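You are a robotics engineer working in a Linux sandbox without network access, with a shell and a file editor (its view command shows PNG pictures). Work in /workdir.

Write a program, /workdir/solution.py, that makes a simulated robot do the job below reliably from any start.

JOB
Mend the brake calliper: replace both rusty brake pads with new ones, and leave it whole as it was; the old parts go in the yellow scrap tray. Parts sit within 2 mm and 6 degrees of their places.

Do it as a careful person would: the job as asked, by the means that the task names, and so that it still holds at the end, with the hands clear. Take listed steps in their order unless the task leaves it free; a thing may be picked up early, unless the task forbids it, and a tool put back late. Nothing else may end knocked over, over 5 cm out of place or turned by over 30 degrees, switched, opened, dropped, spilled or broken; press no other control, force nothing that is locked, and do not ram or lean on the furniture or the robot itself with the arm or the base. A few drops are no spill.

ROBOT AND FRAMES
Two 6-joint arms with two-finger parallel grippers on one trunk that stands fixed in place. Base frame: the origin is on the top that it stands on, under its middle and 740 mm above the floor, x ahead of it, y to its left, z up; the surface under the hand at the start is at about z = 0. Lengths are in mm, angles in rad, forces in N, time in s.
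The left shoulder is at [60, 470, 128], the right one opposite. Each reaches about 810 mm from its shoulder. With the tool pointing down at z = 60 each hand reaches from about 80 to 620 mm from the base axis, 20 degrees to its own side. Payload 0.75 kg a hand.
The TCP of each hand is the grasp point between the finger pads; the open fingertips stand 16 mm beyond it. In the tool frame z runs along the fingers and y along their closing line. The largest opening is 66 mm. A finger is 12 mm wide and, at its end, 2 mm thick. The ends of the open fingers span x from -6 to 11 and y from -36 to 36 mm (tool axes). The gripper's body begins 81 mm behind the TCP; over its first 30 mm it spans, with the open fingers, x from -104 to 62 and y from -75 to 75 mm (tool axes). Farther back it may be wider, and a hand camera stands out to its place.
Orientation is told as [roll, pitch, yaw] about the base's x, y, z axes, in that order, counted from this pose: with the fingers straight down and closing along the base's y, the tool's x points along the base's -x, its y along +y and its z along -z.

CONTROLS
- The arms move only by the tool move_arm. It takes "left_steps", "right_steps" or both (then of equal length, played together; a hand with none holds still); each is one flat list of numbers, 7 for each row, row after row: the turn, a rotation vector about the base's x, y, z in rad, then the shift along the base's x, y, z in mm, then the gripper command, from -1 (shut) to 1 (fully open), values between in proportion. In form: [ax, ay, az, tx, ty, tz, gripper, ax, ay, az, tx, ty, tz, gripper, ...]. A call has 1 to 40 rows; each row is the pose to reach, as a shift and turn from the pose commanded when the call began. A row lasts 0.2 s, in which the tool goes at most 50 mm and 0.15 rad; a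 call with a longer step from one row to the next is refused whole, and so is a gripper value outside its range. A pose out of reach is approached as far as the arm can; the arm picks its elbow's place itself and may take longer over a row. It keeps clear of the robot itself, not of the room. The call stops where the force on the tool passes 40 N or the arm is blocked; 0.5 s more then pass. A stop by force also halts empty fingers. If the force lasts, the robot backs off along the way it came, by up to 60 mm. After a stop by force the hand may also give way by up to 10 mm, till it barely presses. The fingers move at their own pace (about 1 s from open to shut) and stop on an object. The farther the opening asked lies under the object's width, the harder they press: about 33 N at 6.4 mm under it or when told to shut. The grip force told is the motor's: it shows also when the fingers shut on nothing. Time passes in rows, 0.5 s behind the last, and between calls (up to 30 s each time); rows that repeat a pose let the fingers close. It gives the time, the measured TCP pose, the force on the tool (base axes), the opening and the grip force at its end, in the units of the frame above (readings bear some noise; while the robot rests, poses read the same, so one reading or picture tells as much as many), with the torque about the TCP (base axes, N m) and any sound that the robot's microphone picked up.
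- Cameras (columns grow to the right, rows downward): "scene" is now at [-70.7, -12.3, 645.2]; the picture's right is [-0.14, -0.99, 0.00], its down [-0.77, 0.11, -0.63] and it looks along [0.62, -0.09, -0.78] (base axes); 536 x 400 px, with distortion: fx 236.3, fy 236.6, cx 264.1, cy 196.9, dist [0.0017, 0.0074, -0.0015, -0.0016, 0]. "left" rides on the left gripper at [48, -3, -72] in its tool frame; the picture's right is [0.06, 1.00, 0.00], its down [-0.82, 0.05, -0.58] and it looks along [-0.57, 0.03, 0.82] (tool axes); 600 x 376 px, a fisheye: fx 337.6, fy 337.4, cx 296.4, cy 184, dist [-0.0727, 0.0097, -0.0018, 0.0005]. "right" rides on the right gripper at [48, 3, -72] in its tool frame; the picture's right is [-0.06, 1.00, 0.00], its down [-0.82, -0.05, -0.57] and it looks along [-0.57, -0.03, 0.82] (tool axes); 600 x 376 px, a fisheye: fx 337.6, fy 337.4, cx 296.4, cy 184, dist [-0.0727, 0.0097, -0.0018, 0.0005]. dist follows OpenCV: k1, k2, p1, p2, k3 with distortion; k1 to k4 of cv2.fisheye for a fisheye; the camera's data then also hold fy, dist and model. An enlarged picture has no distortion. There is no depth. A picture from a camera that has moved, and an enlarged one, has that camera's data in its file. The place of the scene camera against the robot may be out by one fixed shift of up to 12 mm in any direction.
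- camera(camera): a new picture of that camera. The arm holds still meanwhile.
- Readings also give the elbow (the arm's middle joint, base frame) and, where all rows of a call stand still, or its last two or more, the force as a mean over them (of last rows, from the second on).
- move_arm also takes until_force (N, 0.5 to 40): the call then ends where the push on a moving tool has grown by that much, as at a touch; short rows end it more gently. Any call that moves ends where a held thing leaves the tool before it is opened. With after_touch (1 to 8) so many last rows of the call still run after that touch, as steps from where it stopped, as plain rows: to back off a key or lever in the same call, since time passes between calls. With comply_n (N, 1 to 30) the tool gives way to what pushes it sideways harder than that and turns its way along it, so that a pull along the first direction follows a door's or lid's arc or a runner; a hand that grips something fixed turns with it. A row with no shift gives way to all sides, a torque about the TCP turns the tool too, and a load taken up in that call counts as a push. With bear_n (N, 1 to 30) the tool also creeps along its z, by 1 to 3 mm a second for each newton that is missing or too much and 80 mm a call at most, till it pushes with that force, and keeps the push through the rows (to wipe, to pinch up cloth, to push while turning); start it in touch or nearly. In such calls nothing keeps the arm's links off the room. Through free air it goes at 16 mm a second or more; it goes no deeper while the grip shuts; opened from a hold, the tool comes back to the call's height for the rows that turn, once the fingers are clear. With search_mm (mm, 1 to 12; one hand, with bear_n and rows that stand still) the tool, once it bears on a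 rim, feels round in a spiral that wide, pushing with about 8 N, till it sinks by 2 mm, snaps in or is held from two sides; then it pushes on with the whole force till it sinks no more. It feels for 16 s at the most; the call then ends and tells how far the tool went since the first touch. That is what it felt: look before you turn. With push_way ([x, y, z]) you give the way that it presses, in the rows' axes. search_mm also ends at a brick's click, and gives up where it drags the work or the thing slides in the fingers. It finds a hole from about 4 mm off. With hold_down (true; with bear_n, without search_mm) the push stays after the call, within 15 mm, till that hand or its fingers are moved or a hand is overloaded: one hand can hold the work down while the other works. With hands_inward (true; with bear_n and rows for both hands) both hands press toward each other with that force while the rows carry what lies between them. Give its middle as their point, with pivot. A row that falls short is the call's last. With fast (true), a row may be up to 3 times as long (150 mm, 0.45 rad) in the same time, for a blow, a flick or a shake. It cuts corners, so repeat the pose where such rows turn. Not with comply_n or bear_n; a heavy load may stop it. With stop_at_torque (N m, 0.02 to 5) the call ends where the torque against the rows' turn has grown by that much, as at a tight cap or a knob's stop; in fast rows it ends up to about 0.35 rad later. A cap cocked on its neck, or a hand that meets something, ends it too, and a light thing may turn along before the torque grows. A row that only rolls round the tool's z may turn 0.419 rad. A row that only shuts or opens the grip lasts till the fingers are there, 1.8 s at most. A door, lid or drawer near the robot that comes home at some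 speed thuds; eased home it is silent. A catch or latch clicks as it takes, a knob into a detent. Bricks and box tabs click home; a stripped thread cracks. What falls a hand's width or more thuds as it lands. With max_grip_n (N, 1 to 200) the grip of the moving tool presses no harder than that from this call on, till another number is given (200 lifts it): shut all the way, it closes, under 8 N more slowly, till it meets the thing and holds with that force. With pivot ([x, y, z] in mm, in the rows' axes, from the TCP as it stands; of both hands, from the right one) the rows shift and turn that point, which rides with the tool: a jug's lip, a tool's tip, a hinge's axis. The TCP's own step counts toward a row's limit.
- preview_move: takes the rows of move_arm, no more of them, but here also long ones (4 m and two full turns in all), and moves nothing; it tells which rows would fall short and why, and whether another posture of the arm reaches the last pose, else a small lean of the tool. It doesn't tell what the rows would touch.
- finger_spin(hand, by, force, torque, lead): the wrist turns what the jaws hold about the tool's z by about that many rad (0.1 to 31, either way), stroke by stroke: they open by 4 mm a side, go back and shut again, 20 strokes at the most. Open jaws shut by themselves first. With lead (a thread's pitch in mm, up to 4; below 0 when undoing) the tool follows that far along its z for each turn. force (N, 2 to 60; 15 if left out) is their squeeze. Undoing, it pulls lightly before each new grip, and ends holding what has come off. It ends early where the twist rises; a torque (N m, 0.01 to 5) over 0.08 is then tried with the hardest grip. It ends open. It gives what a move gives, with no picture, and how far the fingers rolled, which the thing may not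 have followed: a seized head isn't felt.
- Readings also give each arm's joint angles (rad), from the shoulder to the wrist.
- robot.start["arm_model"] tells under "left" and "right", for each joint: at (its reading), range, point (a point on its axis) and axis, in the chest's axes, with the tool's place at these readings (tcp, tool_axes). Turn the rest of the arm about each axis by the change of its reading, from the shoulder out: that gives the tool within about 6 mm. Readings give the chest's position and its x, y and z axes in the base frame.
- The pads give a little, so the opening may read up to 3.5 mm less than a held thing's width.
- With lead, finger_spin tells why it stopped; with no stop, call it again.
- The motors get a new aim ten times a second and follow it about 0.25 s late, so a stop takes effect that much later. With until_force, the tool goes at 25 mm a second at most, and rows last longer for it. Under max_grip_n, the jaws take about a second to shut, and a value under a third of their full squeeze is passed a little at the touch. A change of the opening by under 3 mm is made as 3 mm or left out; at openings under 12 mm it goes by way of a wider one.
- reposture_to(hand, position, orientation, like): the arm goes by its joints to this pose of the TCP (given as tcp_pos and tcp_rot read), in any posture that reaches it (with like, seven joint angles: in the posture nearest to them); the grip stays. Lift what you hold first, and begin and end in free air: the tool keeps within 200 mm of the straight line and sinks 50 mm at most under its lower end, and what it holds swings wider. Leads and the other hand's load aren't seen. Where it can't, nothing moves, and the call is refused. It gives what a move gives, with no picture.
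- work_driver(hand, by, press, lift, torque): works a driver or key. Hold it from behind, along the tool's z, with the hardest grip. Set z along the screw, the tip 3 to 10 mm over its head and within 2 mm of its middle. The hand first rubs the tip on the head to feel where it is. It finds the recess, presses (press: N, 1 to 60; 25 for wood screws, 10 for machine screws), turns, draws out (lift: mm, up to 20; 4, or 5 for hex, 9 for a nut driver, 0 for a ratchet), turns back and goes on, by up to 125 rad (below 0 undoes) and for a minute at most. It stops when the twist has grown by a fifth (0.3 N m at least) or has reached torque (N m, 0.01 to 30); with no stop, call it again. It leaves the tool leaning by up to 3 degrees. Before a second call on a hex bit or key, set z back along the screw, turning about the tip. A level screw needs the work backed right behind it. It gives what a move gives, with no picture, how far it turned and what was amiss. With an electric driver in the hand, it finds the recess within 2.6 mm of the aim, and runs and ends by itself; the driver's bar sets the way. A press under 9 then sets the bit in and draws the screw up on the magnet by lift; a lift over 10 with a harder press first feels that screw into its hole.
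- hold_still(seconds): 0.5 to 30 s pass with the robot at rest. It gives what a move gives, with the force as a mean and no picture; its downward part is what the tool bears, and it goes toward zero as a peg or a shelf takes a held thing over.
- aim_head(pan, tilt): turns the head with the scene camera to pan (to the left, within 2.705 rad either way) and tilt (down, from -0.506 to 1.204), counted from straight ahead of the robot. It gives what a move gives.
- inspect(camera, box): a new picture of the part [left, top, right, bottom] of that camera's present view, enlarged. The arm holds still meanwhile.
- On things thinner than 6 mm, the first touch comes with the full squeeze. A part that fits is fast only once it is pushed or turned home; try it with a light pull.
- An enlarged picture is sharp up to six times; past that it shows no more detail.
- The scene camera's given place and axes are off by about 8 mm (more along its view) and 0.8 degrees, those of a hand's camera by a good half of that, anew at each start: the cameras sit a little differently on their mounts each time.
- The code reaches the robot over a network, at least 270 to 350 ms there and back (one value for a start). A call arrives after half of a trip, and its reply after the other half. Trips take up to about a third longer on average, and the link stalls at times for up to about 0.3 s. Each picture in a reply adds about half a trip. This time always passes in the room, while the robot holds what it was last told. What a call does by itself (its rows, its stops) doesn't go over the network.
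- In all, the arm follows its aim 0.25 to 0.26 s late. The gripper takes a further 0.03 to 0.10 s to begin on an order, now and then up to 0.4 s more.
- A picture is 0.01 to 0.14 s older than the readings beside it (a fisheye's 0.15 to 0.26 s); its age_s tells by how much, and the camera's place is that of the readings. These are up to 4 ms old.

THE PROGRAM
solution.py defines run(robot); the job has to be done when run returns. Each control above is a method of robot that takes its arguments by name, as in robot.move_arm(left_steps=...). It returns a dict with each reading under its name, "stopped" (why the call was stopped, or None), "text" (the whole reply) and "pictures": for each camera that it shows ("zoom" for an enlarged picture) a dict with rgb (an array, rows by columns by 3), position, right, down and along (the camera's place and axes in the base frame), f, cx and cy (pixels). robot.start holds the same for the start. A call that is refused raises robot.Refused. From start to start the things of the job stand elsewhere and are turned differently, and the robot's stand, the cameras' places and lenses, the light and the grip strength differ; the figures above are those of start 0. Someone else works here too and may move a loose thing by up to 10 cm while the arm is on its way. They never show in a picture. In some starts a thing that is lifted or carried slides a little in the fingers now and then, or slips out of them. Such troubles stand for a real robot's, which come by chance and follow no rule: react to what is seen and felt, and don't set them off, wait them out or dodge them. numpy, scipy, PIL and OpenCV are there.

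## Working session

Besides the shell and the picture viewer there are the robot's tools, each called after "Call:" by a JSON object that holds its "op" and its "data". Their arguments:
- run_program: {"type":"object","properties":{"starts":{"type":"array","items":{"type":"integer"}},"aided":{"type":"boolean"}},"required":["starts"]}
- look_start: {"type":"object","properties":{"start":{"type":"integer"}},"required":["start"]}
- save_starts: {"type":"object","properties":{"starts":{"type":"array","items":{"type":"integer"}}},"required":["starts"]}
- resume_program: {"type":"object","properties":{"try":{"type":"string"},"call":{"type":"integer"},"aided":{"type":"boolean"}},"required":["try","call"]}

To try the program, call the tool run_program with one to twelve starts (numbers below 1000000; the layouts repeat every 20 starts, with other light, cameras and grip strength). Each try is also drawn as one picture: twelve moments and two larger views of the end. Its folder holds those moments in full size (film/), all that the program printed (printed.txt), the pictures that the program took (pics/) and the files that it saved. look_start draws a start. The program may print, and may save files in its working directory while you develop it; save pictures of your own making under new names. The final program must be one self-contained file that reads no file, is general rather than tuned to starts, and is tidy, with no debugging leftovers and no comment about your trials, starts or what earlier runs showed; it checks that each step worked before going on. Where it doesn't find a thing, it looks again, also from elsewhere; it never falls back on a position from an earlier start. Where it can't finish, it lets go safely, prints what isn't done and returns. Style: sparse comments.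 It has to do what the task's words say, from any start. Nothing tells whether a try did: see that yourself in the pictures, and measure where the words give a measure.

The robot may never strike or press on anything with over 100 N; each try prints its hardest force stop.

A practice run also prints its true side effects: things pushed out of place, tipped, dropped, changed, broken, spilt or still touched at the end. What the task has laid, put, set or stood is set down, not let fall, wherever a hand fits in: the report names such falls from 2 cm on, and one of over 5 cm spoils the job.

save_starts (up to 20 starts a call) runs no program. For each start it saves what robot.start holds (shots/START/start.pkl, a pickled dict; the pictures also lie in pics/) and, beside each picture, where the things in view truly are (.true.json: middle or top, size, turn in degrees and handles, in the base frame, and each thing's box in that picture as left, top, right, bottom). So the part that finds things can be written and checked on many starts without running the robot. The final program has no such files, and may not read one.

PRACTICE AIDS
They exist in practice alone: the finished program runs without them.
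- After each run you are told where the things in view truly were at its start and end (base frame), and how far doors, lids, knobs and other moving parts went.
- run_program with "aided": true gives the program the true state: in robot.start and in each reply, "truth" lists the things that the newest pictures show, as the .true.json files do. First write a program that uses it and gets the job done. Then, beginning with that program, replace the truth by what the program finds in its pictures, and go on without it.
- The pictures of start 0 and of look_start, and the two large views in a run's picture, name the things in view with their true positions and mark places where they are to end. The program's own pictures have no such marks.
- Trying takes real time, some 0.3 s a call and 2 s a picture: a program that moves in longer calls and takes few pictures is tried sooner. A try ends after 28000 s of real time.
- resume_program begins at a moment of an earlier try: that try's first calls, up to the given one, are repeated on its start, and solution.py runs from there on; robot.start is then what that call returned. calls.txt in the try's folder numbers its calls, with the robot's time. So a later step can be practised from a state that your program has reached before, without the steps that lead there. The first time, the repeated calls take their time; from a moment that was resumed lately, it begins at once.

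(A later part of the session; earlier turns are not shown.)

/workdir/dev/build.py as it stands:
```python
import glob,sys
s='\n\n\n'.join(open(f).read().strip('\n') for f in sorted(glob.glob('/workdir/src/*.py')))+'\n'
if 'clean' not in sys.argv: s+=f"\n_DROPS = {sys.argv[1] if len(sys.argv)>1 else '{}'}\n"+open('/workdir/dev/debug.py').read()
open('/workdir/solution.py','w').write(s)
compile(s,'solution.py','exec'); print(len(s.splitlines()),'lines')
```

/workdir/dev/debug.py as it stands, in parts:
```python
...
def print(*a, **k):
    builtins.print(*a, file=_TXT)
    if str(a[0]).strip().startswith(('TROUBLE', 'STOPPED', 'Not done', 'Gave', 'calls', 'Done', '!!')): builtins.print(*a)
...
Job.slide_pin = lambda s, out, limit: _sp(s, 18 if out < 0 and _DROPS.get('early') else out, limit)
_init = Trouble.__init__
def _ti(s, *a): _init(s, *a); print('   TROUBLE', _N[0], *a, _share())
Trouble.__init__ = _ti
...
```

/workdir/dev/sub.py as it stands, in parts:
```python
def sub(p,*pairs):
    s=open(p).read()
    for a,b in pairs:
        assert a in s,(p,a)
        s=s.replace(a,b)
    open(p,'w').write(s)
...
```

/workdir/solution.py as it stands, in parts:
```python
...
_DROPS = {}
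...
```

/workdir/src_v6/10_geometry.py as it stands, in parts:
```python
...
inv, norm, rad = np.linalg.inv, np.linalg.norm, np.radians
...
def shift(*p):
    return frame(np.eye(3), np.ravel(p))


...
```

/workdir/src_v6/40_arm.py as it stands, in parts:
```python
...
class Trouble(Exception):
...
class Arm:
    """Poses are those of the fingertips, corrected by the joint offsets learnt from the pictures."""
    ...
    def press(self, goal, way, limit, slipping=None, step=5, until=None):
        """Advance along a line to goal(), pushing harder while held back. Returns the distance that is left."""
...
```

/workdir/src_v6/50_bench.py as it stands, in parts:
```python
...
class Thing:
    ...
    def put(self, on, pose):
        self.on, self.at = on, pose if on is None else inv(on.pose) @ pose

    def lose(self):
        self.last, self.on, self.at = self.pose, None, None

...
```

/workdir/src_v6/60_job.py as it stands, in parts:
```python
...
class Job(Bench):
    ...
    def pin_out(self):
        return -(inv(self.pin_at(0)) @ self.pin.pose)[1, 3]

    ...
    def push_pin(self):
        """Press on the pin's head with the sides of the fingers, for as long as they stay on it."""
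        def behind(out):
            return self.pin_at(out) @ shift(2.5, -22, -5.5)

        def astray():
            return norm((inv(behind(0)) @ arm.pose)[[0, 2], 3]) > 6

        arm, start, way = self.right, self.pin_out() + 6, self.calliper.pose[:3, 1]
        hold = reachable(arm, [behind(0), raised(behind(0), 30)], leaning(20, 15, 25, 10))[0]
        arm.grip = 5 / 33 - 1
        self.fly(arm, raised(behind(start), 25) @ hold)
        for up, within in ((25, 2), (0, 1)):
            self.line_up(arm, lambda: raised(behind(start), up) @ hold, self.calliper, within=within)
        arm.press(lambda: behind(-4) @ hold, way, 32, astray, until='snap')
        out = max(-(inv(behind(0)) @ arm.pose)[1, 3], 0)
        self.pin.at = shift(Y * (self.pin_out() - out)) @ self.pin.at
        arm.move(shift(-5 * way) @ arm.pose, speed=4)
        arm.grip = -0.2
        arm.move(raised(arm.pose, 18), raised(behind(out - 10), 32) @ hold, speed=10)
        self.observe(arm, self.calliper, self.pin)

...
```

```bash
cd /workdir && awk '/== fit_pin/{f=1} f' runs/031_start152/log.txt | cut -c1-190 | head -70
```

```text
== fit_pin 274
 277 r pin rest True 0.88 tip [  2.7 -23.2  61. ] F [ 1.  -0.1  3.5] w 24.6
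   278 pad pin 0.95 0.94 0.95 at [  3.2 -11.9  15.9] [ 0.7 29.8  0.1]
 283 r pin rest True 0.87 tip [  2.3 -21.5  33.6] F [ 0.5  0.3 -1.6] w 24.6
   284 pad pin 0.91 0.91 0.91 at [  3.4 -11.8  15.8] [ 0.6 29.5  0.2]
 286 r pin rest True 0.84 tip [  2.7 -22.   12.7] F [1.6 1.2 3.7] w 24.6
   287 pad pin 0.86 0.86 0.93 at [  3.3 -12.6  17.1] [-0.1 29.7 -0.1]
 293 r pin rest True 0.87 tip [  2.9 -23.4  14.6] F [-3.3 -3.6  0.1] w 24.6
   294 pad pin 0.86 0.86 0.88 at [  3.3 -13.   17.8] [-0.3 29.9 -0.1]
 296 r pin rest True 0.90 tip [  2.5 -23.3  12.9] F [-5.2 -4.7  1.1] w 12.5
   297 pad pin 0.97 0.98 0.96 at [  2.9 -11.6  16.1] [ 0.7 28.8 -0.5] in hand [ 0.4 12.   1.2] [-8.5 28.6 -2.9]
 301 r calliper True 0.65 tip [  1.7 -94.3  77.1] F [0.4 1.1 3.3] w 12.5
   302 pad pin 0.78 0.78 0.84 at [ -0.2 -82.8  78.9] [-0.2 -0.6 -0.1] in hand [-0.5 11.8  0.7] [-8.4 28.  -3.1]
 312 r calliper True 0.65 tip [  1.  -85.4  79.2] F [-0.7 -1.  -0.1] w 12.5
   313 pad pin 0.83 0.79 0.84 at [ -0.1 -73.9  82.2] [-0.5  0.1  0.2] in hand [ 0.7 11.8  1.4] [-8.7 27.9 -2.7]
 320 r calliper True 0.68 tip [  1.3 -85.4  76.9] F [-0.5 -1.2 -0.3] w 12.5
   321 pad pin 0.84 0.80 0.87 at [ -0.2 -73.9  80.3] [ 0.   0.  -0.1] in hand [ 0.3 12.   1.8] [-8.8 28.  -2.7]
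     322 push [ 0.  0. -0.] went [-2.8  3.2 -1.3] err [-3.1 -1.8 -2. ] F [-2.4 -7.2 -0.7] w 12.5
     323 push [ 0.   1.5 -0. ] went [-0.   2.3 -0.7] err [-4.3 -2.7 -3.4] F [ -5.3 -11.6   0.2] w 12.5
     324 push [ 0.   3.7 -0. ] went [ 1.3  0.1 -0.6] err [-4.2 -4.9 -5.1] F [ -6.5 -13.9  -1. ] w 12.5
     325 push [ 0.   7.6 -0. ] went [0.2 0.1 0. ] err [-4.1 -4.9 -5.7] F [ -5.6 -16.   -0.6] w 12.5
   326 pad pin 0.78 0.79 0.78 at [ -1.5 -68.6  78. ] [ 1.5 -0.7  2.7] in hand [ 0.5 11.7  2.2] [-5.7 26.8 -0.5]
     327 push [0. 0. 0.] went [0.1 0.6 0.2] err [0.1 0.6 0.2] F [-2.1 -4.  -0.7] w 12.5
   TROUBLE 327 the pin does not enter its hole 
== recover 327
== fit_pin 330
 333 r calliper True 0.63 tip [  0.9 -94.1  79.2] F [0.6 0.9 2.5] w 12.5
   334 pad pin 0.77 0.77 0.85 at [ -0.2 -83.   82.4] [ 0.6 -0.4 -0.9] in hand [ 0.2 11.4  2.2] [-5.7 26.3 -1.4]
 347 r calliper True 0.68 tip [ -0.3 -84.7  76.9] F [-0.2 -2.  -4.6] w 12.5
   348 pad pin 0.82 0.81 0.86 at [ -1.4 -73.4  80.2] [-0.1  0.1  0.1] in hand [ 0.6 11.6  2.2] [-5.7 26.2 -1.5]
 350 r calliper True 0.70 tip [  0.9 -84.7  77.7] F [-1.7 -1.  -4. ] w 12.5
   351 pad pin 0.85 0.76 0.82 at [  0.  -73.9  81.5] [-0.1  0.2 -0.2] in hand [ 0.9 11.2  2.7] [-5.9 26.4 -1.6]
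     352 push [ 0.  0. -0.] went [-0.2  5.   0.9] err [-0.3  0.   1.5] F [-2.5 -6.8 -0.6] w 12.5
     353 push [ 0.  0. -0.] went [ 0.9  5.1 -0.8] err [0.6 0.1 1.3] F [-2.7 -7.1 -1.7] w 12.5
     354 push [ 0.  0. -0.] went [-0.1  4.7 -0.5] err [ 0.7 -0.3  1.1] F [-3.3 -7.1 -1. ] w 12.5
     355 push [ 0.   0.2 -0. ] went [-0.6  5.1  0. ] err [0.2 0.1 1.2] F [-3.  -6.6 -0.6] w 12.5
     356 push [0. 0. 0.] went [ 0.3  0.5 -0. ] err [ 0.3  0.5 -0. ] F [-3.  -7.3 -0.4] w 12.5
 357 r calliper True 0.73 tip [  1.2 -64.1  77.4] F [-3.  -7.3 -0.4] w 12.5
   358 pad pin 0.79 0.81 0.82 at [  0.3 -53.3  81.3] [ 0.1  1.4 -0.1] in hand [ 0.9 11.2  2.7] [-5.9 27.9 -1.7]
     359 push [ 0.  0. -0.] went [ 0.4  3.  -0. ] err [ 0.5 -2.   0.2] F [-4.1 -8.2  0.5] w 12.5
     360 push [ 0.   1.6 -0. ] went [ 0.7  0.6 -1.1] err [ 1.4 -4.4 -0.9] F [ -4.9 -13.8  -0.1] w 12.5
     361 push [ 0.   5.1 -0. ] went [-0.8  3.4  0.5] err [ 1.1 -1.6 -0.7] F [ -1.2 -10.8  -1.6] w 12.2
     362 push [ 0.   6.4 -0. ] went [-0.5  2.7  0.5] err [ 0.7 -2.3 -0.4] F [ -0.9 -13.   -1. ] w 12.2
     363 push [ 0.   8.2 -0. ] went [ 0.7  1.2 -0.7] err [ 1.4 -3.8 -1.1] F [ -3.3 -20.2   0.4] w 12.2
   364 pad pin 0.77 0.77 0.75 at [  0.6 -42.4  80.2] [-0.5 -3.7  0. ] in hand [ 0.9 11.1  2.7] [-5.9 24.6 -1.5]
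     365 push [ 0.1 11.3 -0. ] went [-0.1  0.6 -0.6] err [ 1.8 -4.4 -1.9] F [ -5.4 -23.7  -0.5] w 12.2
   366 pad pin 0.80 0.81 0.80 at [  0.7 -41.5  79.6] [-0.7 -1.   0. ] in hand [ 0.9 11.3  2.7] [-5.9 24.  -1.5]
     367 push [ 0.1 14.6 -0. ] went [-1.2  4.8  1.4] err [ 0.9 -0.3 -1. ] F [ -2.6 -22.3  -1.1] w 11.6
   368 pad pin 0.43 0.43 0.34 0.82 at [ -0.5 -40.2  81.2] [ -0.1 -26.3   0.1] in hand [0.9 8.  3. ] [-6.1 -1.9 -0.1]
     369 push [ 0.1 17.5 -0. ] went [-1.2  9.4 -0.1] err [ 1.3  4.3 -1.1] F [ -6.2 -22.9  -3.5] w 11.0
   370 pad pin 0.85 0.86 0.85 at [ -0.1 -31.1  81. ] [-0.5 -0.8  0.7] in hand [0.9 7.7 3.1] [-6.1 -0.6 -0.2]
     371 push [ 0.1 14.2 -0. ] went [-0.3  3.3 -0.3] err [ 0.9 -1.7 -1.3] F [ -6.5 -23.5  -0.1] w 11.0
   372 pad pin 0.85 0.86 0.84 at [ -0.3 -27.6  80.8] [-0.5 -0.8 -0.2] in hand [0.9 7.9 3. ] [-6.1 -1.  -0.2]
   SOUND 373 snap
     373 push [ 0.1 15.4 -0. ] went [-0.3  4.2 -0.2] err [ 0.6 -0.8 -1.5] F [ -4.7 -23.4  -1.2] w 11.0
     374 push [0. 0. 0.] went [ 0.2  0.2 -0.1] err [ 0.2  0.2 -0.1] F [-3.1 -3.1  0.3] w 11.0
 375 r calliper True 0.76 tip [ -0.8 -30.9  77.3] F [-3.1 -3.1  0.3] w 11.0
   376 pad pin 0.85 0.85 0.89 at [  0.1 -23.2  81.1] [-0.4 -0.6 -0.2] in hand [0.9 8.1 3. ] [-6.1 -0.9 -0.2]
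 379 r calliper True 0.61 tip [  0.2 -30.2 103.3] F [-0.4  0.3 -5.1] w 22.9
   380 pad pin 0.88 0.84 0.91 at [  0.  -23.4  81. ] [-0.  -0.1 -0. ]
== withdraw 380
Done.
calls 382 pictures 111
```

```bash
cd /workdir && python3 - <<'E'
import sys; sys.path.insert(0,'dev')
from sub import *
sub('src/60_job.py',
("""        arm.press(lambda: behind(-4) @ hold, way, 32, astray, until='snap')
        out = max(-(inv(behind(0)) @ arm.pose)[1, 3], 0)
        self.pin.at = shift(Y * (self.pin_out() - out)) @ self.pin.at
""",
"""        home = self.pin.pose @ shift(0, self.pin_out(), 0)
        self.pin.lose()
        arm.press(lambda: behind(-4) @ hold, way, 32, astray, until='snap')
        out = max(-(inv(behind(0)) @ arm.pose)[1, 3], 0)
        self.pin.put(self.calliper, home @ shift(0, -out, 0))
"""))
sub('dev/debug.py',
("_init = Trouble.__init__\n",
"""_press = Arm.press; _stops = []
def _p(s, *a, **k):
    r = _press(s, *a, **k)
    if _DROPS.get('stop') and sys._getframe(1).f_code.co_name == 'push_pin' and not _stops:
        _stops.append(1); print('!! forced stop', _N[0]); raise Trouble('forced stop')
    return r
Arm.press = _p
_init = Trouble.__init__
"""))
E
python3 dev/build.py "{'early':1,'stop':1}"
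```

```text
1573 lines
```

Call:
{"op": "run_program", "data": {"starts": [160,163,171,172]}}

```text
start 160: the program ran to its end; ended at 484 s after 343 calls; force stops 0; side effects: none; picture: runs/032_start160/film.png
truly, at the start (base frame, mm): new brake pad middle [249.0, -273.0, 31.0], turned 80.0 degrees; new brake pad middle [241.0, -319.0, 31.0], turned -100.0 degrees; pad pin middle [245.0, -77.0, 81.0], turned -90.0 degrees; rusty brake pad middle [245.0, -64.0, 66.0], turned 90.0 degrees; rusty brake pad middle [245.0, -76.0, 66.0], turned -90.0 degrees; yellow scrap tray top [225.0, 150.0, 4.0], turned -90.0 degrees; leaflet middle [478.0, -204.0, 133.0], turned -85.0 degrees; pad stand middle [245.0, -296.0, 10.0], turned -100.0 degrees; pin rest middle [175.0, -256.0, 7.0], turned -90.0 degrees; spring bolt middle [275.0, 635.0, 15.0], turned -90.0 degrees; spring bolt middle [235.0, 635.0, 15.0], turned -90.0 degrees; bolt block middle [215.0, 635.0, 8.0], turned -90.0 degrees; spring bolt middle [195.0, 635.0, 15.0], turned -90.0 degrees; spring bolt middle [155.0, 635.0, 15.0], turned -90.0 degrees; steel plate middle [310.0, 745.0, 13.0], turned -90.0 degrees; slide guide middle [323.0, -600.0, 9.0], turned 0.0 degrees
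truly, at the end (base frame, mm): new brake pad middle [244.0, -64.0, 66.0], turned 90.0 degrees; new brake pad middle [244.0, -76.0, 66.0], turned -90.0 degrees; pad pin middle [245.0, -77.0, 81.0], turned 177.0 degrees; rusty brake pad middle [225.0, 177.0, 8.0], turned -89.0 degrees; rusty brake pad middle [225.0, 112.0, 8.0], turned -98.0 degrees; yellow scrap tray top [225.0, 150.0, 4.0], turned -90.0 degrees; pad stand middle [245.0, -296.0, 10.0], turned -100.0 degrees; pin rest middle [175.0, -255.0, 7.0], turned -90.0 degrees; roller weight middle [254.0, -616.0, 16.0], turned -180.0 degrees; spring bolt middle [275.0, 635.0, 15.0], turned -90.0 degrees; roller weight middle [196.0, -616.0, 16.0], turned 0.0 degrees; bolt block middle [215.0, 635.0, 8.0], turned -90.0 degrees; slide guide middle [323.0, -600.0, 9.0], turned 0.0 degrees; roller weight middle [254.0, -660.0, 16.0], turned -180.0 degrees; roller weight middle [196.0, -660.0, 16.0], turned 0.0 degrees; slide guide middle [323.0, -650.0, 9.0], turned 0.0 degrees
!! forced stop 336
   TROUBLE 336 forced stop 
Done.
calls 343 pictures 105

start 163: the program ran to its end; ended at 467 s after 340 calls; force stops 0; side effects: none; picture: runs/032_start163/film.png
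truly, at the start (base frame, mm): new brake pad middle [197.0, -232.0, 31.0], turned 66.0 degrees; new brake pad middle [178.0, -275.0, 31.0], turned -114.0 degrees; pad pin middle [145.0, -77.0, 81.0], turned -90.0 degrees; rusty brake pad middle [145.0, -64.0, 66.0], turned 90.0 degrees; rusty brake pad middle [145.0, -76.0, 66.0], turned -90.0 degrees; yellow scrap tray top [125.0, 150.0, 4.0], turned -90.0 degrees; leaflet middle [371.0, -180.0, 133.0], turned -90.0 degrees; slide guide middle [223.0, -600.0, 9.0], turned 0.0 degrees; pad stand middle [188.0, -253.0, 10.0], turned -114.0 degrees; spring bolt middle [175.0, 635.0, 15.0], turned -90.0 degrees; slide guide middle [223.0, -650.0, 9.0], turned 0.0 degrees; roller weight middle [154.0, -616.0, 16.0], turned -180.0 degrees; bolt block middle [115.0, 635.0, 8.0], turned -90.0 degrees; steel plate middle [210.0, 745.0, 13.0], turned -90.0 degrees; slide guide middle [223.0, -700.0, 9.0], turned 0.0 degrees; plate rest middle [210.0, 745.0, 6.0], turned -90.0 degrees
truly, at the end (base frame, mm): new brake pad middle [145.0, -64.0, 65.0], turned 90.0 degrees; new brake pad middle [144.0, -76.0, 66.0], turned -90.0 degrees; pad pin middle [145.0, -77.0, 81.0], turned 5.0 degrees; rusty brake pad middle [123.0, 179.0, 8.0], turned -174.0 degrees; rusty brake pad middle [123.0, 123.0, 8.0], turned 91.0 degrees; yellow scrap tray top [125.0, 150.0, 4.0], turned -90.0 degrees; pad stand middle [187.0, -255.0, 10.0], turned -114.0 degrees; slide guide middle [223.0, -600.0, 9.0], turned 0.0 degrees; roller weight middle [154.0, -616.0, 16.0], turned -180.0 degrees; spring bolt middle [175.0, 635.0, 15.0], turned -90.0 degrees; spring bolt middle [135.0, 635.0, 15.0], turned -90.0 degrees; slide guide middle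 [223.0, -650.0, 9.0], turned 0.0 degrees; roller weight middle [96.0, -616.0, 16.0], turned 0.0 degrees; leaflet middle [371.0, -180.0, 133.0], turned -90.0 degrees; pin rest middle [74.0, -255.0, 7.0], turned -90.0 degrees; roller weight middle [154.0, -660.0, 16.0], turned -180.0 degrees
!! forced stop 333
   TROUBLE 333 forced stop 
Done.
calls 340 pictures 98

start 171: the program ran to its end; ended at 557 s after 352 calls; force stops 0; side effects: none; picture: runs/032_start171/film.png
truly, at the start (base frame, mm): new brake pad middle [368.0, -190.0, 31.0], turned 98.0 degrees; new brake pad middle [374.0, -237.0, 31.0], turned -82.0 degrees; pad pin middle [345.0, 23.0, 81.0], turned -90.0 degrees; rusty brake pad middle [345.0, 36.0, 66.0], turned 90.0 degrees; rusty brake pad middle [345.0, 24.0, 66.0], turned -90.0 degrees; yellow scrap tray top [325.0, 250.0, 4.0], turned -90.0 degrees; pin rest middle [275.0, -156.0, 7.0], turned -90.0 degrees; pad stand middle [371.0, -214.0, 10.0], turned -82.0 degrees; scrap tray middle [325.0, 250.0, 14.0], turned -90.0 degrees; leaflet middle [568.0, -98.0, 133.0], turned -89.0 degrees
truly, at the end (base frame, mm): new brake pad middle [344.0, 36.0, 66.0], turned 90.0 degrees; new brake pad middle [346.0, 24.0, 66.0], turned -90.0 degrees; pad pin middle [345.0, 23.0, 81.0], turned 179.0 degrees; rusty brake pad middle [327.0, 291.0, 8.0], turned 60.0 degrees; rusty brake pad middle [323.0, 213.0, 8.0], turned -91.0 degrees; yellow scrap tray top [325.0, 250.0, 4.0], turned -90.0 degrees; roller weight middle [297.0, -516.0, 16.0], turned 0.0 degrees; roller weight middle [297.0, -560.0, 16.0], turned 0.0 degrees; roller weight middle [354.0, -516.0, 16.0], turned -180.0 degrees; roller board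 middle [325.0, -560.0, 4.0], turned -90.0 degrees; roller weight middle [354.0, -560.0, 16.0], turned -180.0 degrees; roller weight middle [297.0, -604.0, 16.0], turned 0.0 degrees; scrap tray middle [325.0, 250.0, 14.0], turned -90.0 degrees; slide guide middle [424.0, -500.0, 9.0], turned 0.0 degrees; roller weight middle [354.0, -604.0, 16.0], turned -180.0 degrees; slide guide middle [424.0, -550.0, 9.0], turned 0.0 degrees
!! forced stop 345
   TROUBLE 345 forced stop 
Done.
calls 352 pictures 98

start 172: the program ran to its end; ended at 487 s after 342 calls; force stops 0; side effects: none; picture: runs/032_start172/film.png
truly, at the start (base frame, mm): new brake pad middle [370.0, -291.0, 31.0], turned 81.0 degrees; new brake pad middle [362.0, -337.0, 31.0], turned -99.0 degrees; pad pin middle [345.0, -77.0, 81.0], turned -90.0 degrees; rusty brake pad middle [345.0, -64.0, 66.0], turned 90.0 degrees; rusty brake pad middle [345.0, -76.0, 66.0], turned -90.0 degrees; yellow scrap tray top [325.0, 150.0, 4.0], turned -90.0 degrees; scrap tray middle [325.0, 150.0, 14.0], turned -90.0 degrees; pad stand middle [366.0, -314.0, 10.0], turned -99.0 degrees; pin rest middle [275.0, -256.0, 7.0], turned -90.0 degrees; leaflet middle [590.0, -92.0, 133.0], turned -84.0 degrees; roller weight middle [297.0, -616.0, 16.0], turned 0.0 degrees
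truly, at the end (base frame, mm): new brake pad middle [346.0, -64.0, 66.0], turned 90.0 degrees; new brake pad middle [345.0, -76.0, 66.0], turned -90.0 degrees; pad pin middle [345.0, -77.0, 81.0], turned -172.0 degrees; rusty brake pad middle [323.0, 179.0, 8.0], turned 109.0 degrees; rusty brake pad middle [325.0, 113.0, 8.0], turned -86.0 degrees; yellow scrap tray top [325.0, 150.0, 4.0], turned -90.0 degrees; pad stand middle [367.0, -313.0, 10.0], turned -99.0 degrees; pin rest middle [276.0, -255.0, 7.0], turned -90.0 degrees; spring bolt middle [255.0, 635.0, 15.0], turned -90.0 degrees; roller weight middle [297.0, -616.0, 16.0], turned 0.0 degrees; bolt block middle [315.0, 635.0, 8.0], turned -90.0 degrees; roller weight middle [354.0, -616.0, 16.0], turned -180.0 degrees; spring bolt middle [375.0, 635.0, 15.0], turned -90.0 degrees; roller weight middle [297.0, -660.0, 16.0], turned 0.0 degrees; roller board middle [325.0, -660.0, 4.0], turned -90.0 degrees; slide guide middle [424.0, -600.0, 9.0], turned 0.0 degrees
!! forced stop 335
   TROUBLE 335 forced stop 
Done.
calls 342 pictures 97
```

```bash
cd /workdir && for s in 160 163 171 172; do echo "#### $s"; awk '/forced stop/{f=1} f' runs/032_start$s/log.txt | cut -c1-170; done
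```

```text
#### 160
!! forced stop 336
   TROUBLE 336 forced stop 
== recover 336
== fit_pin 339
 341 r calliper True 0.62 tip [  2.6 -70.8 152.9] F [-2.6 -7.1 -2.2] w 65.3
 341 make_out right pad pin [239.2 -99.7   0. ] True [239.2 -95.9  80.8] [ 0.1 16.2 -1.2] calliper []
== withdraw 341
Done.
calls 343 pictures 105
#### 163
!! forced stop 333
   TROUBLE 333 forced stop 
== recover 333
== fit_pin 336
 338 r calliper True 0.62 tip [  4.7 -72.5 153.3] F [-0.6 -6.5 -2.7] w 65.3
 338 make_out right pad pin [154.  -95.9   0. ] True [154.  -91.9  82.2] [-0.1 -1.8 -1.2] calliper []
== withdraw 338
Done.
calls 340 pictures 98
#### 171
!! forced stop 345
   TROUBLE 345 forced stop 
== recover 345
== fit_pin 348
 350 r calliper True 0.66 tip [  1.9 -70.6 156.5] F [ -5.9 -10.2  -3.5] w 66.0
 350 make_out right pad pin [355.1   4.6   0. ] True [355.1   7.7  82.2] [-0.1 -4.2 -0.7] calliper []
== withdraw 350
Done.
calls 352 pictures 98
#### 172
!! forced stop 335
   TROUBLE 335 forced stop 
== recover 335
== fit_pin 338
 340 r calliper True 0.63 tip [  0.6 -65.8 152.9] F [-5.9 -7.1 -2.9] w 66.0
 340 make_out right pad pin [348.1 -95.7   0. ] True [348.3 -94.3  82. ] [-0.   3.1 -0.4] calliper []
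== withdraw 340
Done.
calls 342 pictures 97
```

View /workdir/runs/032_start163/film.png

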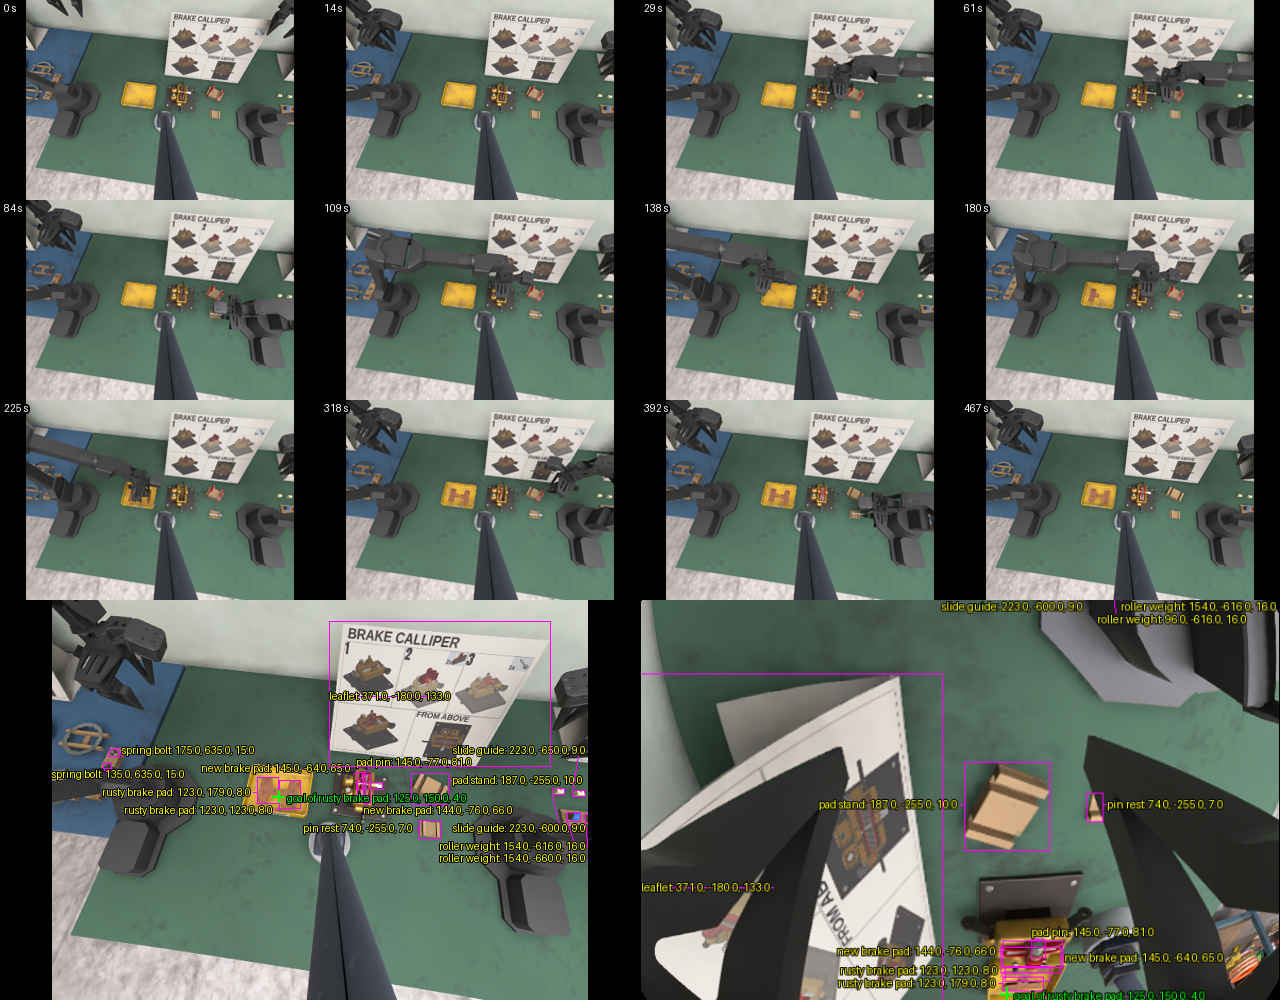

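```bash
cd /workdir && python3 dev/build.py "{'shift':1,'fit_pad':(1,),'scrap':(1,),'fit_pin':(1,),'seed':7}"
```

```text
1573 lines
```

Call:
{"op": "run_program", "data": {"starts": [161,164,165,169,176,177]}}

```text
start 161: the program ran to its end; ended at 1055 s after 647 calls; force stops 0; side effects: none; picture: runs/033_start161/film.png
truly, at the start (base frame, mm): new brake pad middle [355.0, -171.0, 31.0], turned 92.0 degrees; new brake pad middle [357.0, -219.0, 31.0], turned -88.0 degrees; pad pin middle [295.0, -27.0, 81.0], turned -90.0 degrees; rusty brake pad middle [295.0, -14.0, 66.0], turned 90.0 degrees; rusty brake pad middle [295.0, -26.0, 66.0], turned -90.0 degrees; yellow scrap tray top [275.0, 200.0, 4.0], turned -90.0 degrees; pad stand middle [356.0, -195.0, 10.0], turned -88.0 degrees; pin rest middle [225.0, -206.0, 7.0], turned -90.0 degrees; leaflet middle [548.0, -105.0, 133.0], turned -85.0 degrees; scrap tray middle [275.0, 200.0, 14.0], turned -90.0 degrees; slide guide middle [374.0, -550.0, 9.0], turned 0.0 degrees; roller weight middle [304.0, -566.0, 16.0], turned -180.0 degrees
truly, at the end (base frame, mm): new brake pad middle [295.0, -14.0, 66.0], turned 90.0 degrees; new brake pad middle [295.0, -26.0, 66.0], turned -90.0 degrees; pad pin middle [295.0, -27.0, 81.0], turned 179.0 degrees; rusty brake pad middle [273.0, 237.0, 8.0], turned 64.0 degrees; rusty brake pad middle [274.0, 161.0, 8.0], turned -65.0 degrees; yellow scrap tray top [275.0, 200.0, 4.0], turned -90.0 degrees; roller weight middle [247.0, -566.0, 16.0], turned 0.0 degrees; roller weight middle [304.0, -566.0, 16.0], turned -180.0 degrees; roller weight middle [247.0, -610.0, 16.0], turned 0.0 degrees; slide guide middle [374.0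, -550.0, 9.0], turned 0.0 degrees; roller weight middle [304.0, -610.0, 16.0], turned -180.0 degrees; roller board middle [275.0, -610.0, 4.0], turned -90.0 degrees; pin rest middle [228.0, -204.0, 7.0], turned -90.0 degrees; slide guide middle [374.0, -600.0, 9.0], turned 0.0 degrees; roller weight middle [247.0, -654.0, 16.0], turned 0.0 degrees; scrap tray middle [275.0, 200.0, 14.0], turned -90.0 degrees
!! belief shift rest 12 31 274 -13
!! belief shift tray 72 53 13 13
!! forced drop rusty pad 100 -0.14 [295.9 -14.1 144.7]
   TROUBLE 100 the held thing left the tool 
!! belief shift tray 158 79 75 5
!! belief shift stand 206 49 330 10
   TROUBLE 209 the pad stand is not where it was 0.01 0.32 0.25
   STOPPED 229 move_arm stopped in row 6 (right hand): the held thing left the tool; the commanded pose is now the measured one
   TROUBLE 229 stopped in row 6 (right hand): the held thing left the tool; the commanded pose is now the measured one 
!! forced drop new pad 264 0.62 [320.5 -71.2 137.1]
   TROUBLE 264 the held thing left the tool 
!! belief shift stand 445 31 22 -17
   TROUBLE 448 the pad stand is not where it was 0.02 0.21 0.33
!! belief shift rest 499 58 322 10
   TROUBLE 502 the pin rest is not where it was 0.00 0.00 0.07
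!! forced drop pad pin 528 0.9 [ 290.5 -125.5  136.5]
   TROUBLE 528 the held thing left the tool 
Done.
calls 647 pictures 193

start 164: the program ran to its end; ended at 1042 s after 621 calls; force stops 0; side effects: none; picture: runs/033_start164/film.png
truly, at the start (base frame, mm): new brake pad middle [296.0, -165.0, 31.0], turned 53.0 degrees; new brake pad middle [268.0, -203.0, 31.0], turned -127.0 degrees; pad pin middle [245.0, 23.0, 81.0], turned -90.0 degrees; rusty brake pad middle [245.0, 36.0, 66.0], turned 90.0 degrees; rusty brake pad middle [245.0, 24.0, 66.0], turned -90.0 degrees; yellow scrap tray top [225.0, 250.0, 4.0], turned -90.0 degrees; leaflet middle [501.0, -139.0, 133.0], turned -82.0 degrees; pad stand middle [282.0, -184.0, 10.0], turned -127.0 degrees; scrap tray middle [225.0, 250.0, 14.0], turned -90.0 degrees; pin rest middle [175.0, -156.0, 7.0], turned -90.0 degrees; slide guide middle [324.0, -500.0, 9.0], turned 0.0 degrees; roller weight middle [254.0, -516.0, 16.0], turned -180.0 degrees
truly, at the end (base frame, mm): new brake pad middle [246.0, 36.0, 65.0], turned 90.0 degrees; new brake pad middle [245.0, 24.0, 66.0], turned -90.0 degrees; pad pin middle [245.0, 23.0, 81.0], turned -1.0 degrees; rusty brake pad middle [226.0, 289.0, 8.0], turned 88.0 degrees; rusty brake pad middle [226.0, 206.0, 8.0], turned -175.0 degrees; yellow scrap tray top [225.0, 250.0, 4.0], turned -90.0 degrees; roller weight middle [197.0, -516.0, 16.0], turned 0.0 degrees; roller weight middle [254.0, -516.0, 16.0], turned -180.0 degrees; slide guide middle [324.0, -500.0, 9.0], turned 0.0 degrees; roller weight middle [197.0, -560.0, 16.0], turned 0.0 degrees; roller weight middle [254.0, -560.0, 16.0], turned -180.0 degrees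; roller board middle [225.0, -560.0, 4.0], turned -90.0 degrees; scrap tray middle [225.0, 250.0, 14.0], turned -90.0 degrees; slide guide middle [324.0, -550.0, 9.0], turned 0.0 degrees; roller weight middle [197.0, -604.0, 16.0], turned 0.0 degrees; roller weight middle [254.0, -604.0, 16.0], turned -180.0 degrees
!! belief shift rest 12 89 87 -6
   TROUBLE 63 the pin rest is not where it was 0.00 0.00 0.15
!! belief shift tray 88 57 161 8
!! forced drop rusty pad 119 0.84 [182.8 261.  156.4]
   TROUBLE 119 the held thing left the tool 
!! belief shift tray 172 50 255 6
!! belief shift stand 212 34 95 10
   TROUBLE 215 the pad stand is not where it was 0.00 0.00 0.14
!! forced drop new pad 242 0.87 [251.7  16.5 135.6]
   TROUBLE 242 the held thing left the tool 
   TROUBLE 311 the new pad is not where it was 0.01 0.05 0.00
!! belief shift stand 440 22 46 17
!! belief shift rest 487 60 179 -13
   TROUBLE 490 the pin rest is not where it was 0.00 0.00 0.00
!! forced drop pad pin 529 -0.08 [ 179.  -180.   142.1]
   TROUBLE 529 the held thing left the tool 
Done.
calls 621 pictures 184

start 165: the program ran to its end; ended at 851 s after 512 calls; force stops 1, the hardest at 40 N; side effects: none; picture: runs/033_start165/film.png
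truly, at the start (base frame, mm): new brake pad middle [232.0, -201.0, 31.0], turned 109.0 degrees; new brake pad middle [248.0, -246.0, 31.0], turned -71.0 degrees; pad pin middle [195.0, -77.0, 81.0], turned -90.0 degrees; rusty brake pad middle [195.0, -64.0, 66.0], turned 90.0 degrees; rusty brake pad middle [195.0, -76.0, 66.0], turned -90.0 degrees; yellow scrap tray top [175.0, 150.0, 4.0], turned -90.0 degrees; scrap tray middle [175.0, 150.0, 14.0], turned -90.0 degrees; leaflet middle [414.0, -216.0, 133.0], turned -94.0 degrees; slide guide middle [274.0, -600.0, 9.0], turned 0.0 degrees; pad stand middle [240.0, -224.0, 10.0], turned -71.0 degrees; slide guide middle [274.0, -650.0, 9.0], turned 0.0 degrees; roller weight middle [204.0, -616.0, 16.0], turned -180.0 degrees; roller weight middle [204.0, -660.0, 16.0], turned -180.0 degrees; slide guide middle [274.0, -700.0, 9.0], turned 0.0 degrees; roller weight middle [147.0, -616.0, 16.0], turned 0.0 degrees; pin rest middle [125.0, -256.0, 7.0], turned -90.0 degrees
truly, at the end (base frame, mm): new brake pad middle [195.0, -64.0, 66.0], turned 90.0 degrees; new brake pad middle [195.0, -76.0, 66.0], turned -90.0 degrees; pad pin middle [195.0, -77.0, 81.0], turned 180.0 degrees; rusty brake pad middle [173.0, 187.0, 8.0], turned 52.0 degrees; rusty brake pad middle [174.0, 114.0, 8.0], turned -126.0 degrees; yellow scrap tray top [175.0, 150.0, 4.0], turned -90.0 degrees; slide guide middle [274.0, -600.0, 9.0], turned 0.0 degrees; roller weight middle [204.0, -616.0, 16.0], turned -180.0 degrees; spring bolt middle [225.0, 635.0, 15.0], turned -90.0 degrees; pad stand middle [240.0, -225.0, 10.0], turned -71.0 degrees; roller weight middle [147.0, -616.0, 16.0], turned 0.0 degrees; pin rest middle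 [122.0, -255.0, 7.0], turned -90.0 degrees; bolt block middle [165.0, 635.0, 8.0], turned -90.0 degrees; leaflet middle [414.0, -216.0, 133.0], turned -94.0 degrees; slide guide middle [274.0, -650.0, 9.0], turned 0.0 degrees; roller weight middle [204.0, -660.0, 16.0], turned -180.0 degrees
!! belief shift rest 12 52 265 17
   TROUBLE 61 the pin rest is not where it was 0.03 0.08 0.38
!! belief shift tray 83 59 298 14
!! forced drop rusty pad 115 0.84 [203.4 106.2 150.5]
   TROUBLE 115 the held thing left the tool 
   STOPPED 147 move_arm stopped in row 10 (left hand): the force on the tool passed its limit at 40 N (the readings are from after the stop); the commanded pose is now the measured one
   TROUBLE 147 stopped in row 10 (left hand): the force on the tool passed its limit at 40 N (the readings are from after the stop); the commanded pose is now the measured one 
!! belief shift tray 168 36 111 13
!! belief shift stand 210 42 132 16
   TROUBLE 213 the pad stand is not where it was 0.00 0.00 0.14
!! forced drop new pad 239 0.28 [ 221.2 -159.2  136.4]
   TROUBLE 239 the held thing left the tool 
!! belief shift stand 314 89 223 5
   TROUBLE 317 the pad stand is not where it was 0.02 0.02 0.07
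!! belief shift rest 362 61 260 -8
   TROUBLE 364 the pin rest is not where it was 0.00 0.10 0.39
!! forced drop pad pin 388 0.86 [ 182.2 -179.5  136.1]
   TROUBLE 388 the held thing left the tool 
Done.
calls 512 pictures 156

start 169: the program ran to its end; ended at 1223 s after 701 calls; force stops 0; side effects: bp worn0 was dropped, not set down; picture: runs/033_start169/film.png
truly, at the start (base frame, mm): new brake pad middle [290.0, -73.0, 31.0], turned 91.0 degrees; new brake pad middle [292.0, -121.0, 31.0], turned -89.0 degrees; pad pin middle [245.0, 73.0, 81.0], turned -90.0 degrees; rusty brake pad middle [245.0, 86.0, 66.0], turned 90.0 degrees; rusty brake pad middle [245.0, 74.0, 66.0], turned -90.0 degrees; yellow scrap tray top [225.0, 300.0, 4.0], turned -90.0 degrees; leaflet middle [467.0, -115.0, 133.0], turned -84.0 degrees; pad stand middle [291.0, -97.0, 10.0], turned -89.0 degrees; scrap tray middle [225.0, 300.0, 14.0], turned -90.0 degrees; pin rest middle [175.0, -106.0, 7.0], turned -90.0 degrees; slide guide middle [323.0, -450.0, 9.0], turned 0.0 degrees
truly, at the end (base frame, mm): new brake pad middle [245.0, 86.0, 65.0], turned 90.0 degrees; new brake pad middle [245.0, 74.0, 66.0], turned -90.0 degrees; pad pin middle [245.0, 72.0, 81.0], turned 0.0 degrees; rusty brake pad middle [209.0, 235.0, 19.0], turned 64.0 degrees; rusty brake pad middle [225.0, 271.0, 14.0], turned -98.0 degrees; yellow scrap tray top [225.0, 300.0, 4.0], turned -90.0 degrees; roller weight middle [254.0, -466.0, 16.0], turned -180.0 degrees; roller weight middle [196.0, -466.0, 16.0], turned 0.0 degrees; roller weight middle [254.0, -510.0, 16.0], turned -180.0 degrees; roller weight middle [196.0, -510.0, 16.0], turned 0.0 degrees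; slide guide middle [323.0, -450.0, 9.0], turned 0.0 degrees; roller board middle [225.0, -510.0, 4.0], turned -90.0 degrees; scrap tray middle [225.0, 300.0, 14.0], turned -90.0 degrees; slide guide middle [323.0, -500.0, 9.0], turned 0.0 degrees; roller weight middle [254.0, -554.0, 16.0], turned -180.0 degrees; roller weight middle [196.0, -554.0, 16.0], turned 0.0 degrees
!! belief shift rest 12 57 189 -2
!! belief shift tray 73 27 245 -6
!! forced drop rusty pad 101 0.83 [221.1 276.2 154. ]
   TROUBLE 101 the held thing left the tool 
!! belief shift tray 106 40 243 0
!! belief shift stand 143 16 85 -11
!! forced drop new pad 170 0.85 [261.6  63.4 136.7]
   TROUBLE 170 the held thing left the tool 
   TROUBLE 434 the new pad is not where it was 0.28 0.25 0.32 0.22 0.13 0.22 0.08 0.10 0.11 0.30 0.05 0.21
!! belief shift stand 459 56 228 -16
   TROUBLE 462 the pad stand is not where it was 0.00 0.19 0.27
!! belief shift rest 517 96 227 14
   TROUBLE 520 the pin rest is not where it was 0.00 0.00 0.00
!! forced drop pad pin 545 0.59 [226.3 -64.7 138.3]
   TROUBLE 545 the held thing left the tool 
Done.
calls 701 pictures 209

start 176: the program ran to its end; ended at 213 s after 158 calls; force stops 0; side effects: none; picture: runs/033_start176/film.png
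truly, at the start (base frame, mm): new brake pad middle [169.0, -279.0, 31.0], turned 122.0 degrees; new brake pad middle [194.0, -319.0, 31.0], turned -58.0 degrees; pad pin middle [145.0, -77.0, 81.0], turned -90.0 degrees; rusty brake pad middle [145.0, -64.0, 66.0], turned 90.0 degrees; rusty brake pad middle [145.0, -76.0, 66.0], turned -90.0 degrees; yellow scrap tray top [125.0, 150.0, 4.0], turned -90.0 degrees; pad stand middle [181.0, -299.0, 10.0], turned -58.0 degrees; pin rest middle [75.0, -256.0, 7.0], turned -90.0 degrees; leaflet middle [366.0, -75.0, 133.0], turned -95.0 degrees; slide guide middle [224.0, -600.0, 9.0], turned 0.0 degrees; spring bolt middle [175.0, 635.0, 15.0], turned -90.0 degrees; roller weight middle [154.0, -616.0, 16.0], turned -180.0 degrees; slide guide middle [224.0, -650.0, 9.0], turned 0.0 degrees; spring bolt middle [135.0, 635.0, 15.0], turned -90.0 degrees; roller weight middle [97.0, -616.0, 16.0], turned 0.0 degrees; roller weight middle [154.0, -660.0, 16.0], turned -180.0 degrees
truly, at the end (base frame, mm): new brake pad middle [169.0, -279.0, 31.0], turned 122.0 degrees; new brake pad middle [194.0, -319.0, 31.0], turned -58.0 degrees; pad pin middle [145.0, -77.0, 81.0], turned -11.0 degrees; rusty brake pad middle [145.0, -64.0, 66.0], turned 90.0 degrees; rusty brake pad middle [145.0, -76.0, 66.0], turned -90.0 degrees; yellow scrap tray top [125.0, 150.0, 4.0], turned -90.0 degrees; pad stand middle [181.0, -299.0, 10.0], turned -58.0 degrees; slide guide middle [224.0, -600.0, 9.0], turned 0.0 degrees; roller weight middle [154.0, -616.0, 16.0], turned -180.0 degrees; spring bolt middle [175.0, 635.0, 15.0], turned -90.0 degrees; roller weight middle [97.0, -616.0, 16.0], turned 0.0 degrees; slide guide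 middle [224.0, -650.0, 9.0], turned 0.0 degrees; pin rest middle [75.0, -256.0, 7.0], turned -90.0 degrees; spring bolt middle [135.0, 635.0, 15.0], turned -90.0 degrees; roller weight middle [154.0, -660.0, 16.0], turned -180.0 degrees; bolt block middle [115.0, 635.0, 8.0], turned -90.0 degrees
!! belief shift rest 16 57 68 -6
   TROUBLE 33 the pad pin was not gripped 
   TROUBLE 47 the pad pin was not gripped 
   TROUBLE 63 the pad pin was not gripped 
   TROUBLE 80 the pad pin was not gripped 
   TROUBLE 95 the pad pin was not gripped 
   TROUBLE 114 the pad pin was not gripped 
   TROUBLE 130 the pad pin was not gripped 
   TROUBLE 151 the pad pin was not gripped 
   TROUBLE 151 the pad pin was not gripped 
Gave up: the pad pin was not gripped
   STOPPED 153 move_arm stopped in row 5 (right hand): the held thing left the tool; the commanded pose is now the measured one
   TROUBLE 153 stopped in row 5 (right hand): the held thing left the tool; the commanded pose is now the measured one 
Not done: rusty pads into the scrap tray, new pads into the calliper, pin back home
calls 158 pictures 62

start 177: the program ran to its end; ended at 580 s after 340 calls; force stops 0; side effects: none; picture: runs/033_start177/film.png
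truly, at the start (base frame, mm): new brake pad middle [310.0, -196.0, 31.0], turned 114.0 degrees; new brake pad middle [329.0, -239.0, 31.0], turned -66.0 degrees; pad pin middle [295.0, 23.0, 81.0], turned -90.0 degrees; rusty brake pad middle [295.0, 36.0, 66.0], turned 90.0 degrees; rusty brake pad middle [295.0, 24.0, 66.0], turned -90.0 degrees; yellow scrap tray top [275.0, 250.0, 4.0], turned -90.0 degrees; pad stand middle [319.0, -218.0, 10.0], turned -66.0 degrees; pin rest middle [225.0, -156.0, 7.0], turned -90.0 degrees; leaflet middle [549.0, -134.0, 133.0], turned -95.0 degrees; scrap tray middle [275.0, 250.0, 14.0], turned -90.0 degrees
truly, at the end (base frame, mm): new brake pad middle [295.0, 36.0, 65.0], turned 90.0 degrees; new brake pad middle [339.0, -261.0, 32.0], turned -62.0 degrees; pad pin middle [229.0, -152.0, 16.0], turned 178.0 degrees; rusty brake pad middle [276.0, 285.0, 8.0], turned 90.0 degrees; rusty brake pad middle [275.0, 213.0, 8.0], turned -105.0 degrees; yellow scrap tray top [275.0, 250.0, 4.0], turned -90.0 degrees; scrap tray middle [275.0, 250.0, 14.0], turned -90.0 degrees; pin rest middle [227.0, -155.0, 7.0], turned -90.0 degrees; leaflet middle [549.0, -134.0, 133.0], turned -95.0 degrees; pad stand middle [328.0, -240.0, 10.0], turned -62.0 degrees; spring bolt middle [245.0, 735.0, 15.0], turned -90.0 degrees; spring bolt middle [205.0, 735.0, 15.0], turned -90.0 degrees; spring bolt middle [285.0, 735.0, 15.0], turned -90.0 degrees; bolt block middle [265.0, 735.0, 8.0], turned -90.0 degrees; spring bolt middle [325.0, 735.0, 15.0], turned -90.0 degrees
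!! belief shift rest 12 93 290 13
   TROUBLE 58 the pin rest is not where it was 0.00 0.01 0.18
!! belief shift tray 84 49 301 5
!! forced drop rusty pad 108 -0.1 [300.2  31.2 142.9]
   TROUBLE 108 the held thing left the tool 
!! belief shift tray 158 28 9 12
!! belief shift stand 194 98 326 3
   TROUBLE 197 the pad stand is not where it was 0.01 0.00 0.00
!! forced drop new pad 220 -0.06 [ 310.2 -196.1  139. ]
   TROUBLE 220 the held thing left the tool 
!! belief shift stand 311 56 40 -5
   TROUBLE 311 the right hand cannot reach [298.  39. 140.] 0.63 0.63
   TROUBLE 313 the right hand cannot reach [298.  39. 140.] 
   TROUBLE 315 the right hand cannot reach [298.  39. 140.] 
   TROUBLE 317 the right hand cannot reach [298.  39. 140.] 
   TROUBLE 319 the right hand cannot reach [298.  39. 140.] 
   TROUBLE 321 the right hand cannot reach [298.  39. 140.] 
   TROUBLE 323 the right hand cannot reach [298.  39. 140.] 
   TROUBLE 325 the right hand cannot reach [298.  39. 140.] 
   TROUBLE 325 the right hand cannot reach [298.  39. 140.] 
Gave up: the right hand cannot reach [298.  39. 140.]
   TROUBLE 326 the right hand cannot reach [298.  39. 140.] 
   TROUBLE 328 the right hand cannot reach [298.  39. 140.] 
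   TROUBLE 330 the right hand cannot reach [298.  39. 140.] 
   TROUBLE 332 the right hand cannot reach [298.  39. 140.] 
   TROUBLE 334 the right hand cannot reach [298.  39. 140.] 
   TROUBLE 336 the right hand cannot reach [298.  39. 140.] 
   TROUBLE 338 the right hand cannot reach [298.  39. 140.] 
   TROUBLE 340 the right hand cannot reach [298.  39. 140.] 
   TROUBLE 340 the right hand cannot reach [298.  39. 140.] 
Gave up: the right hand cannot reach [298.  39. 140.]
Not done: new pads into the calliper, pin back home
calls 340 pictures 94
```

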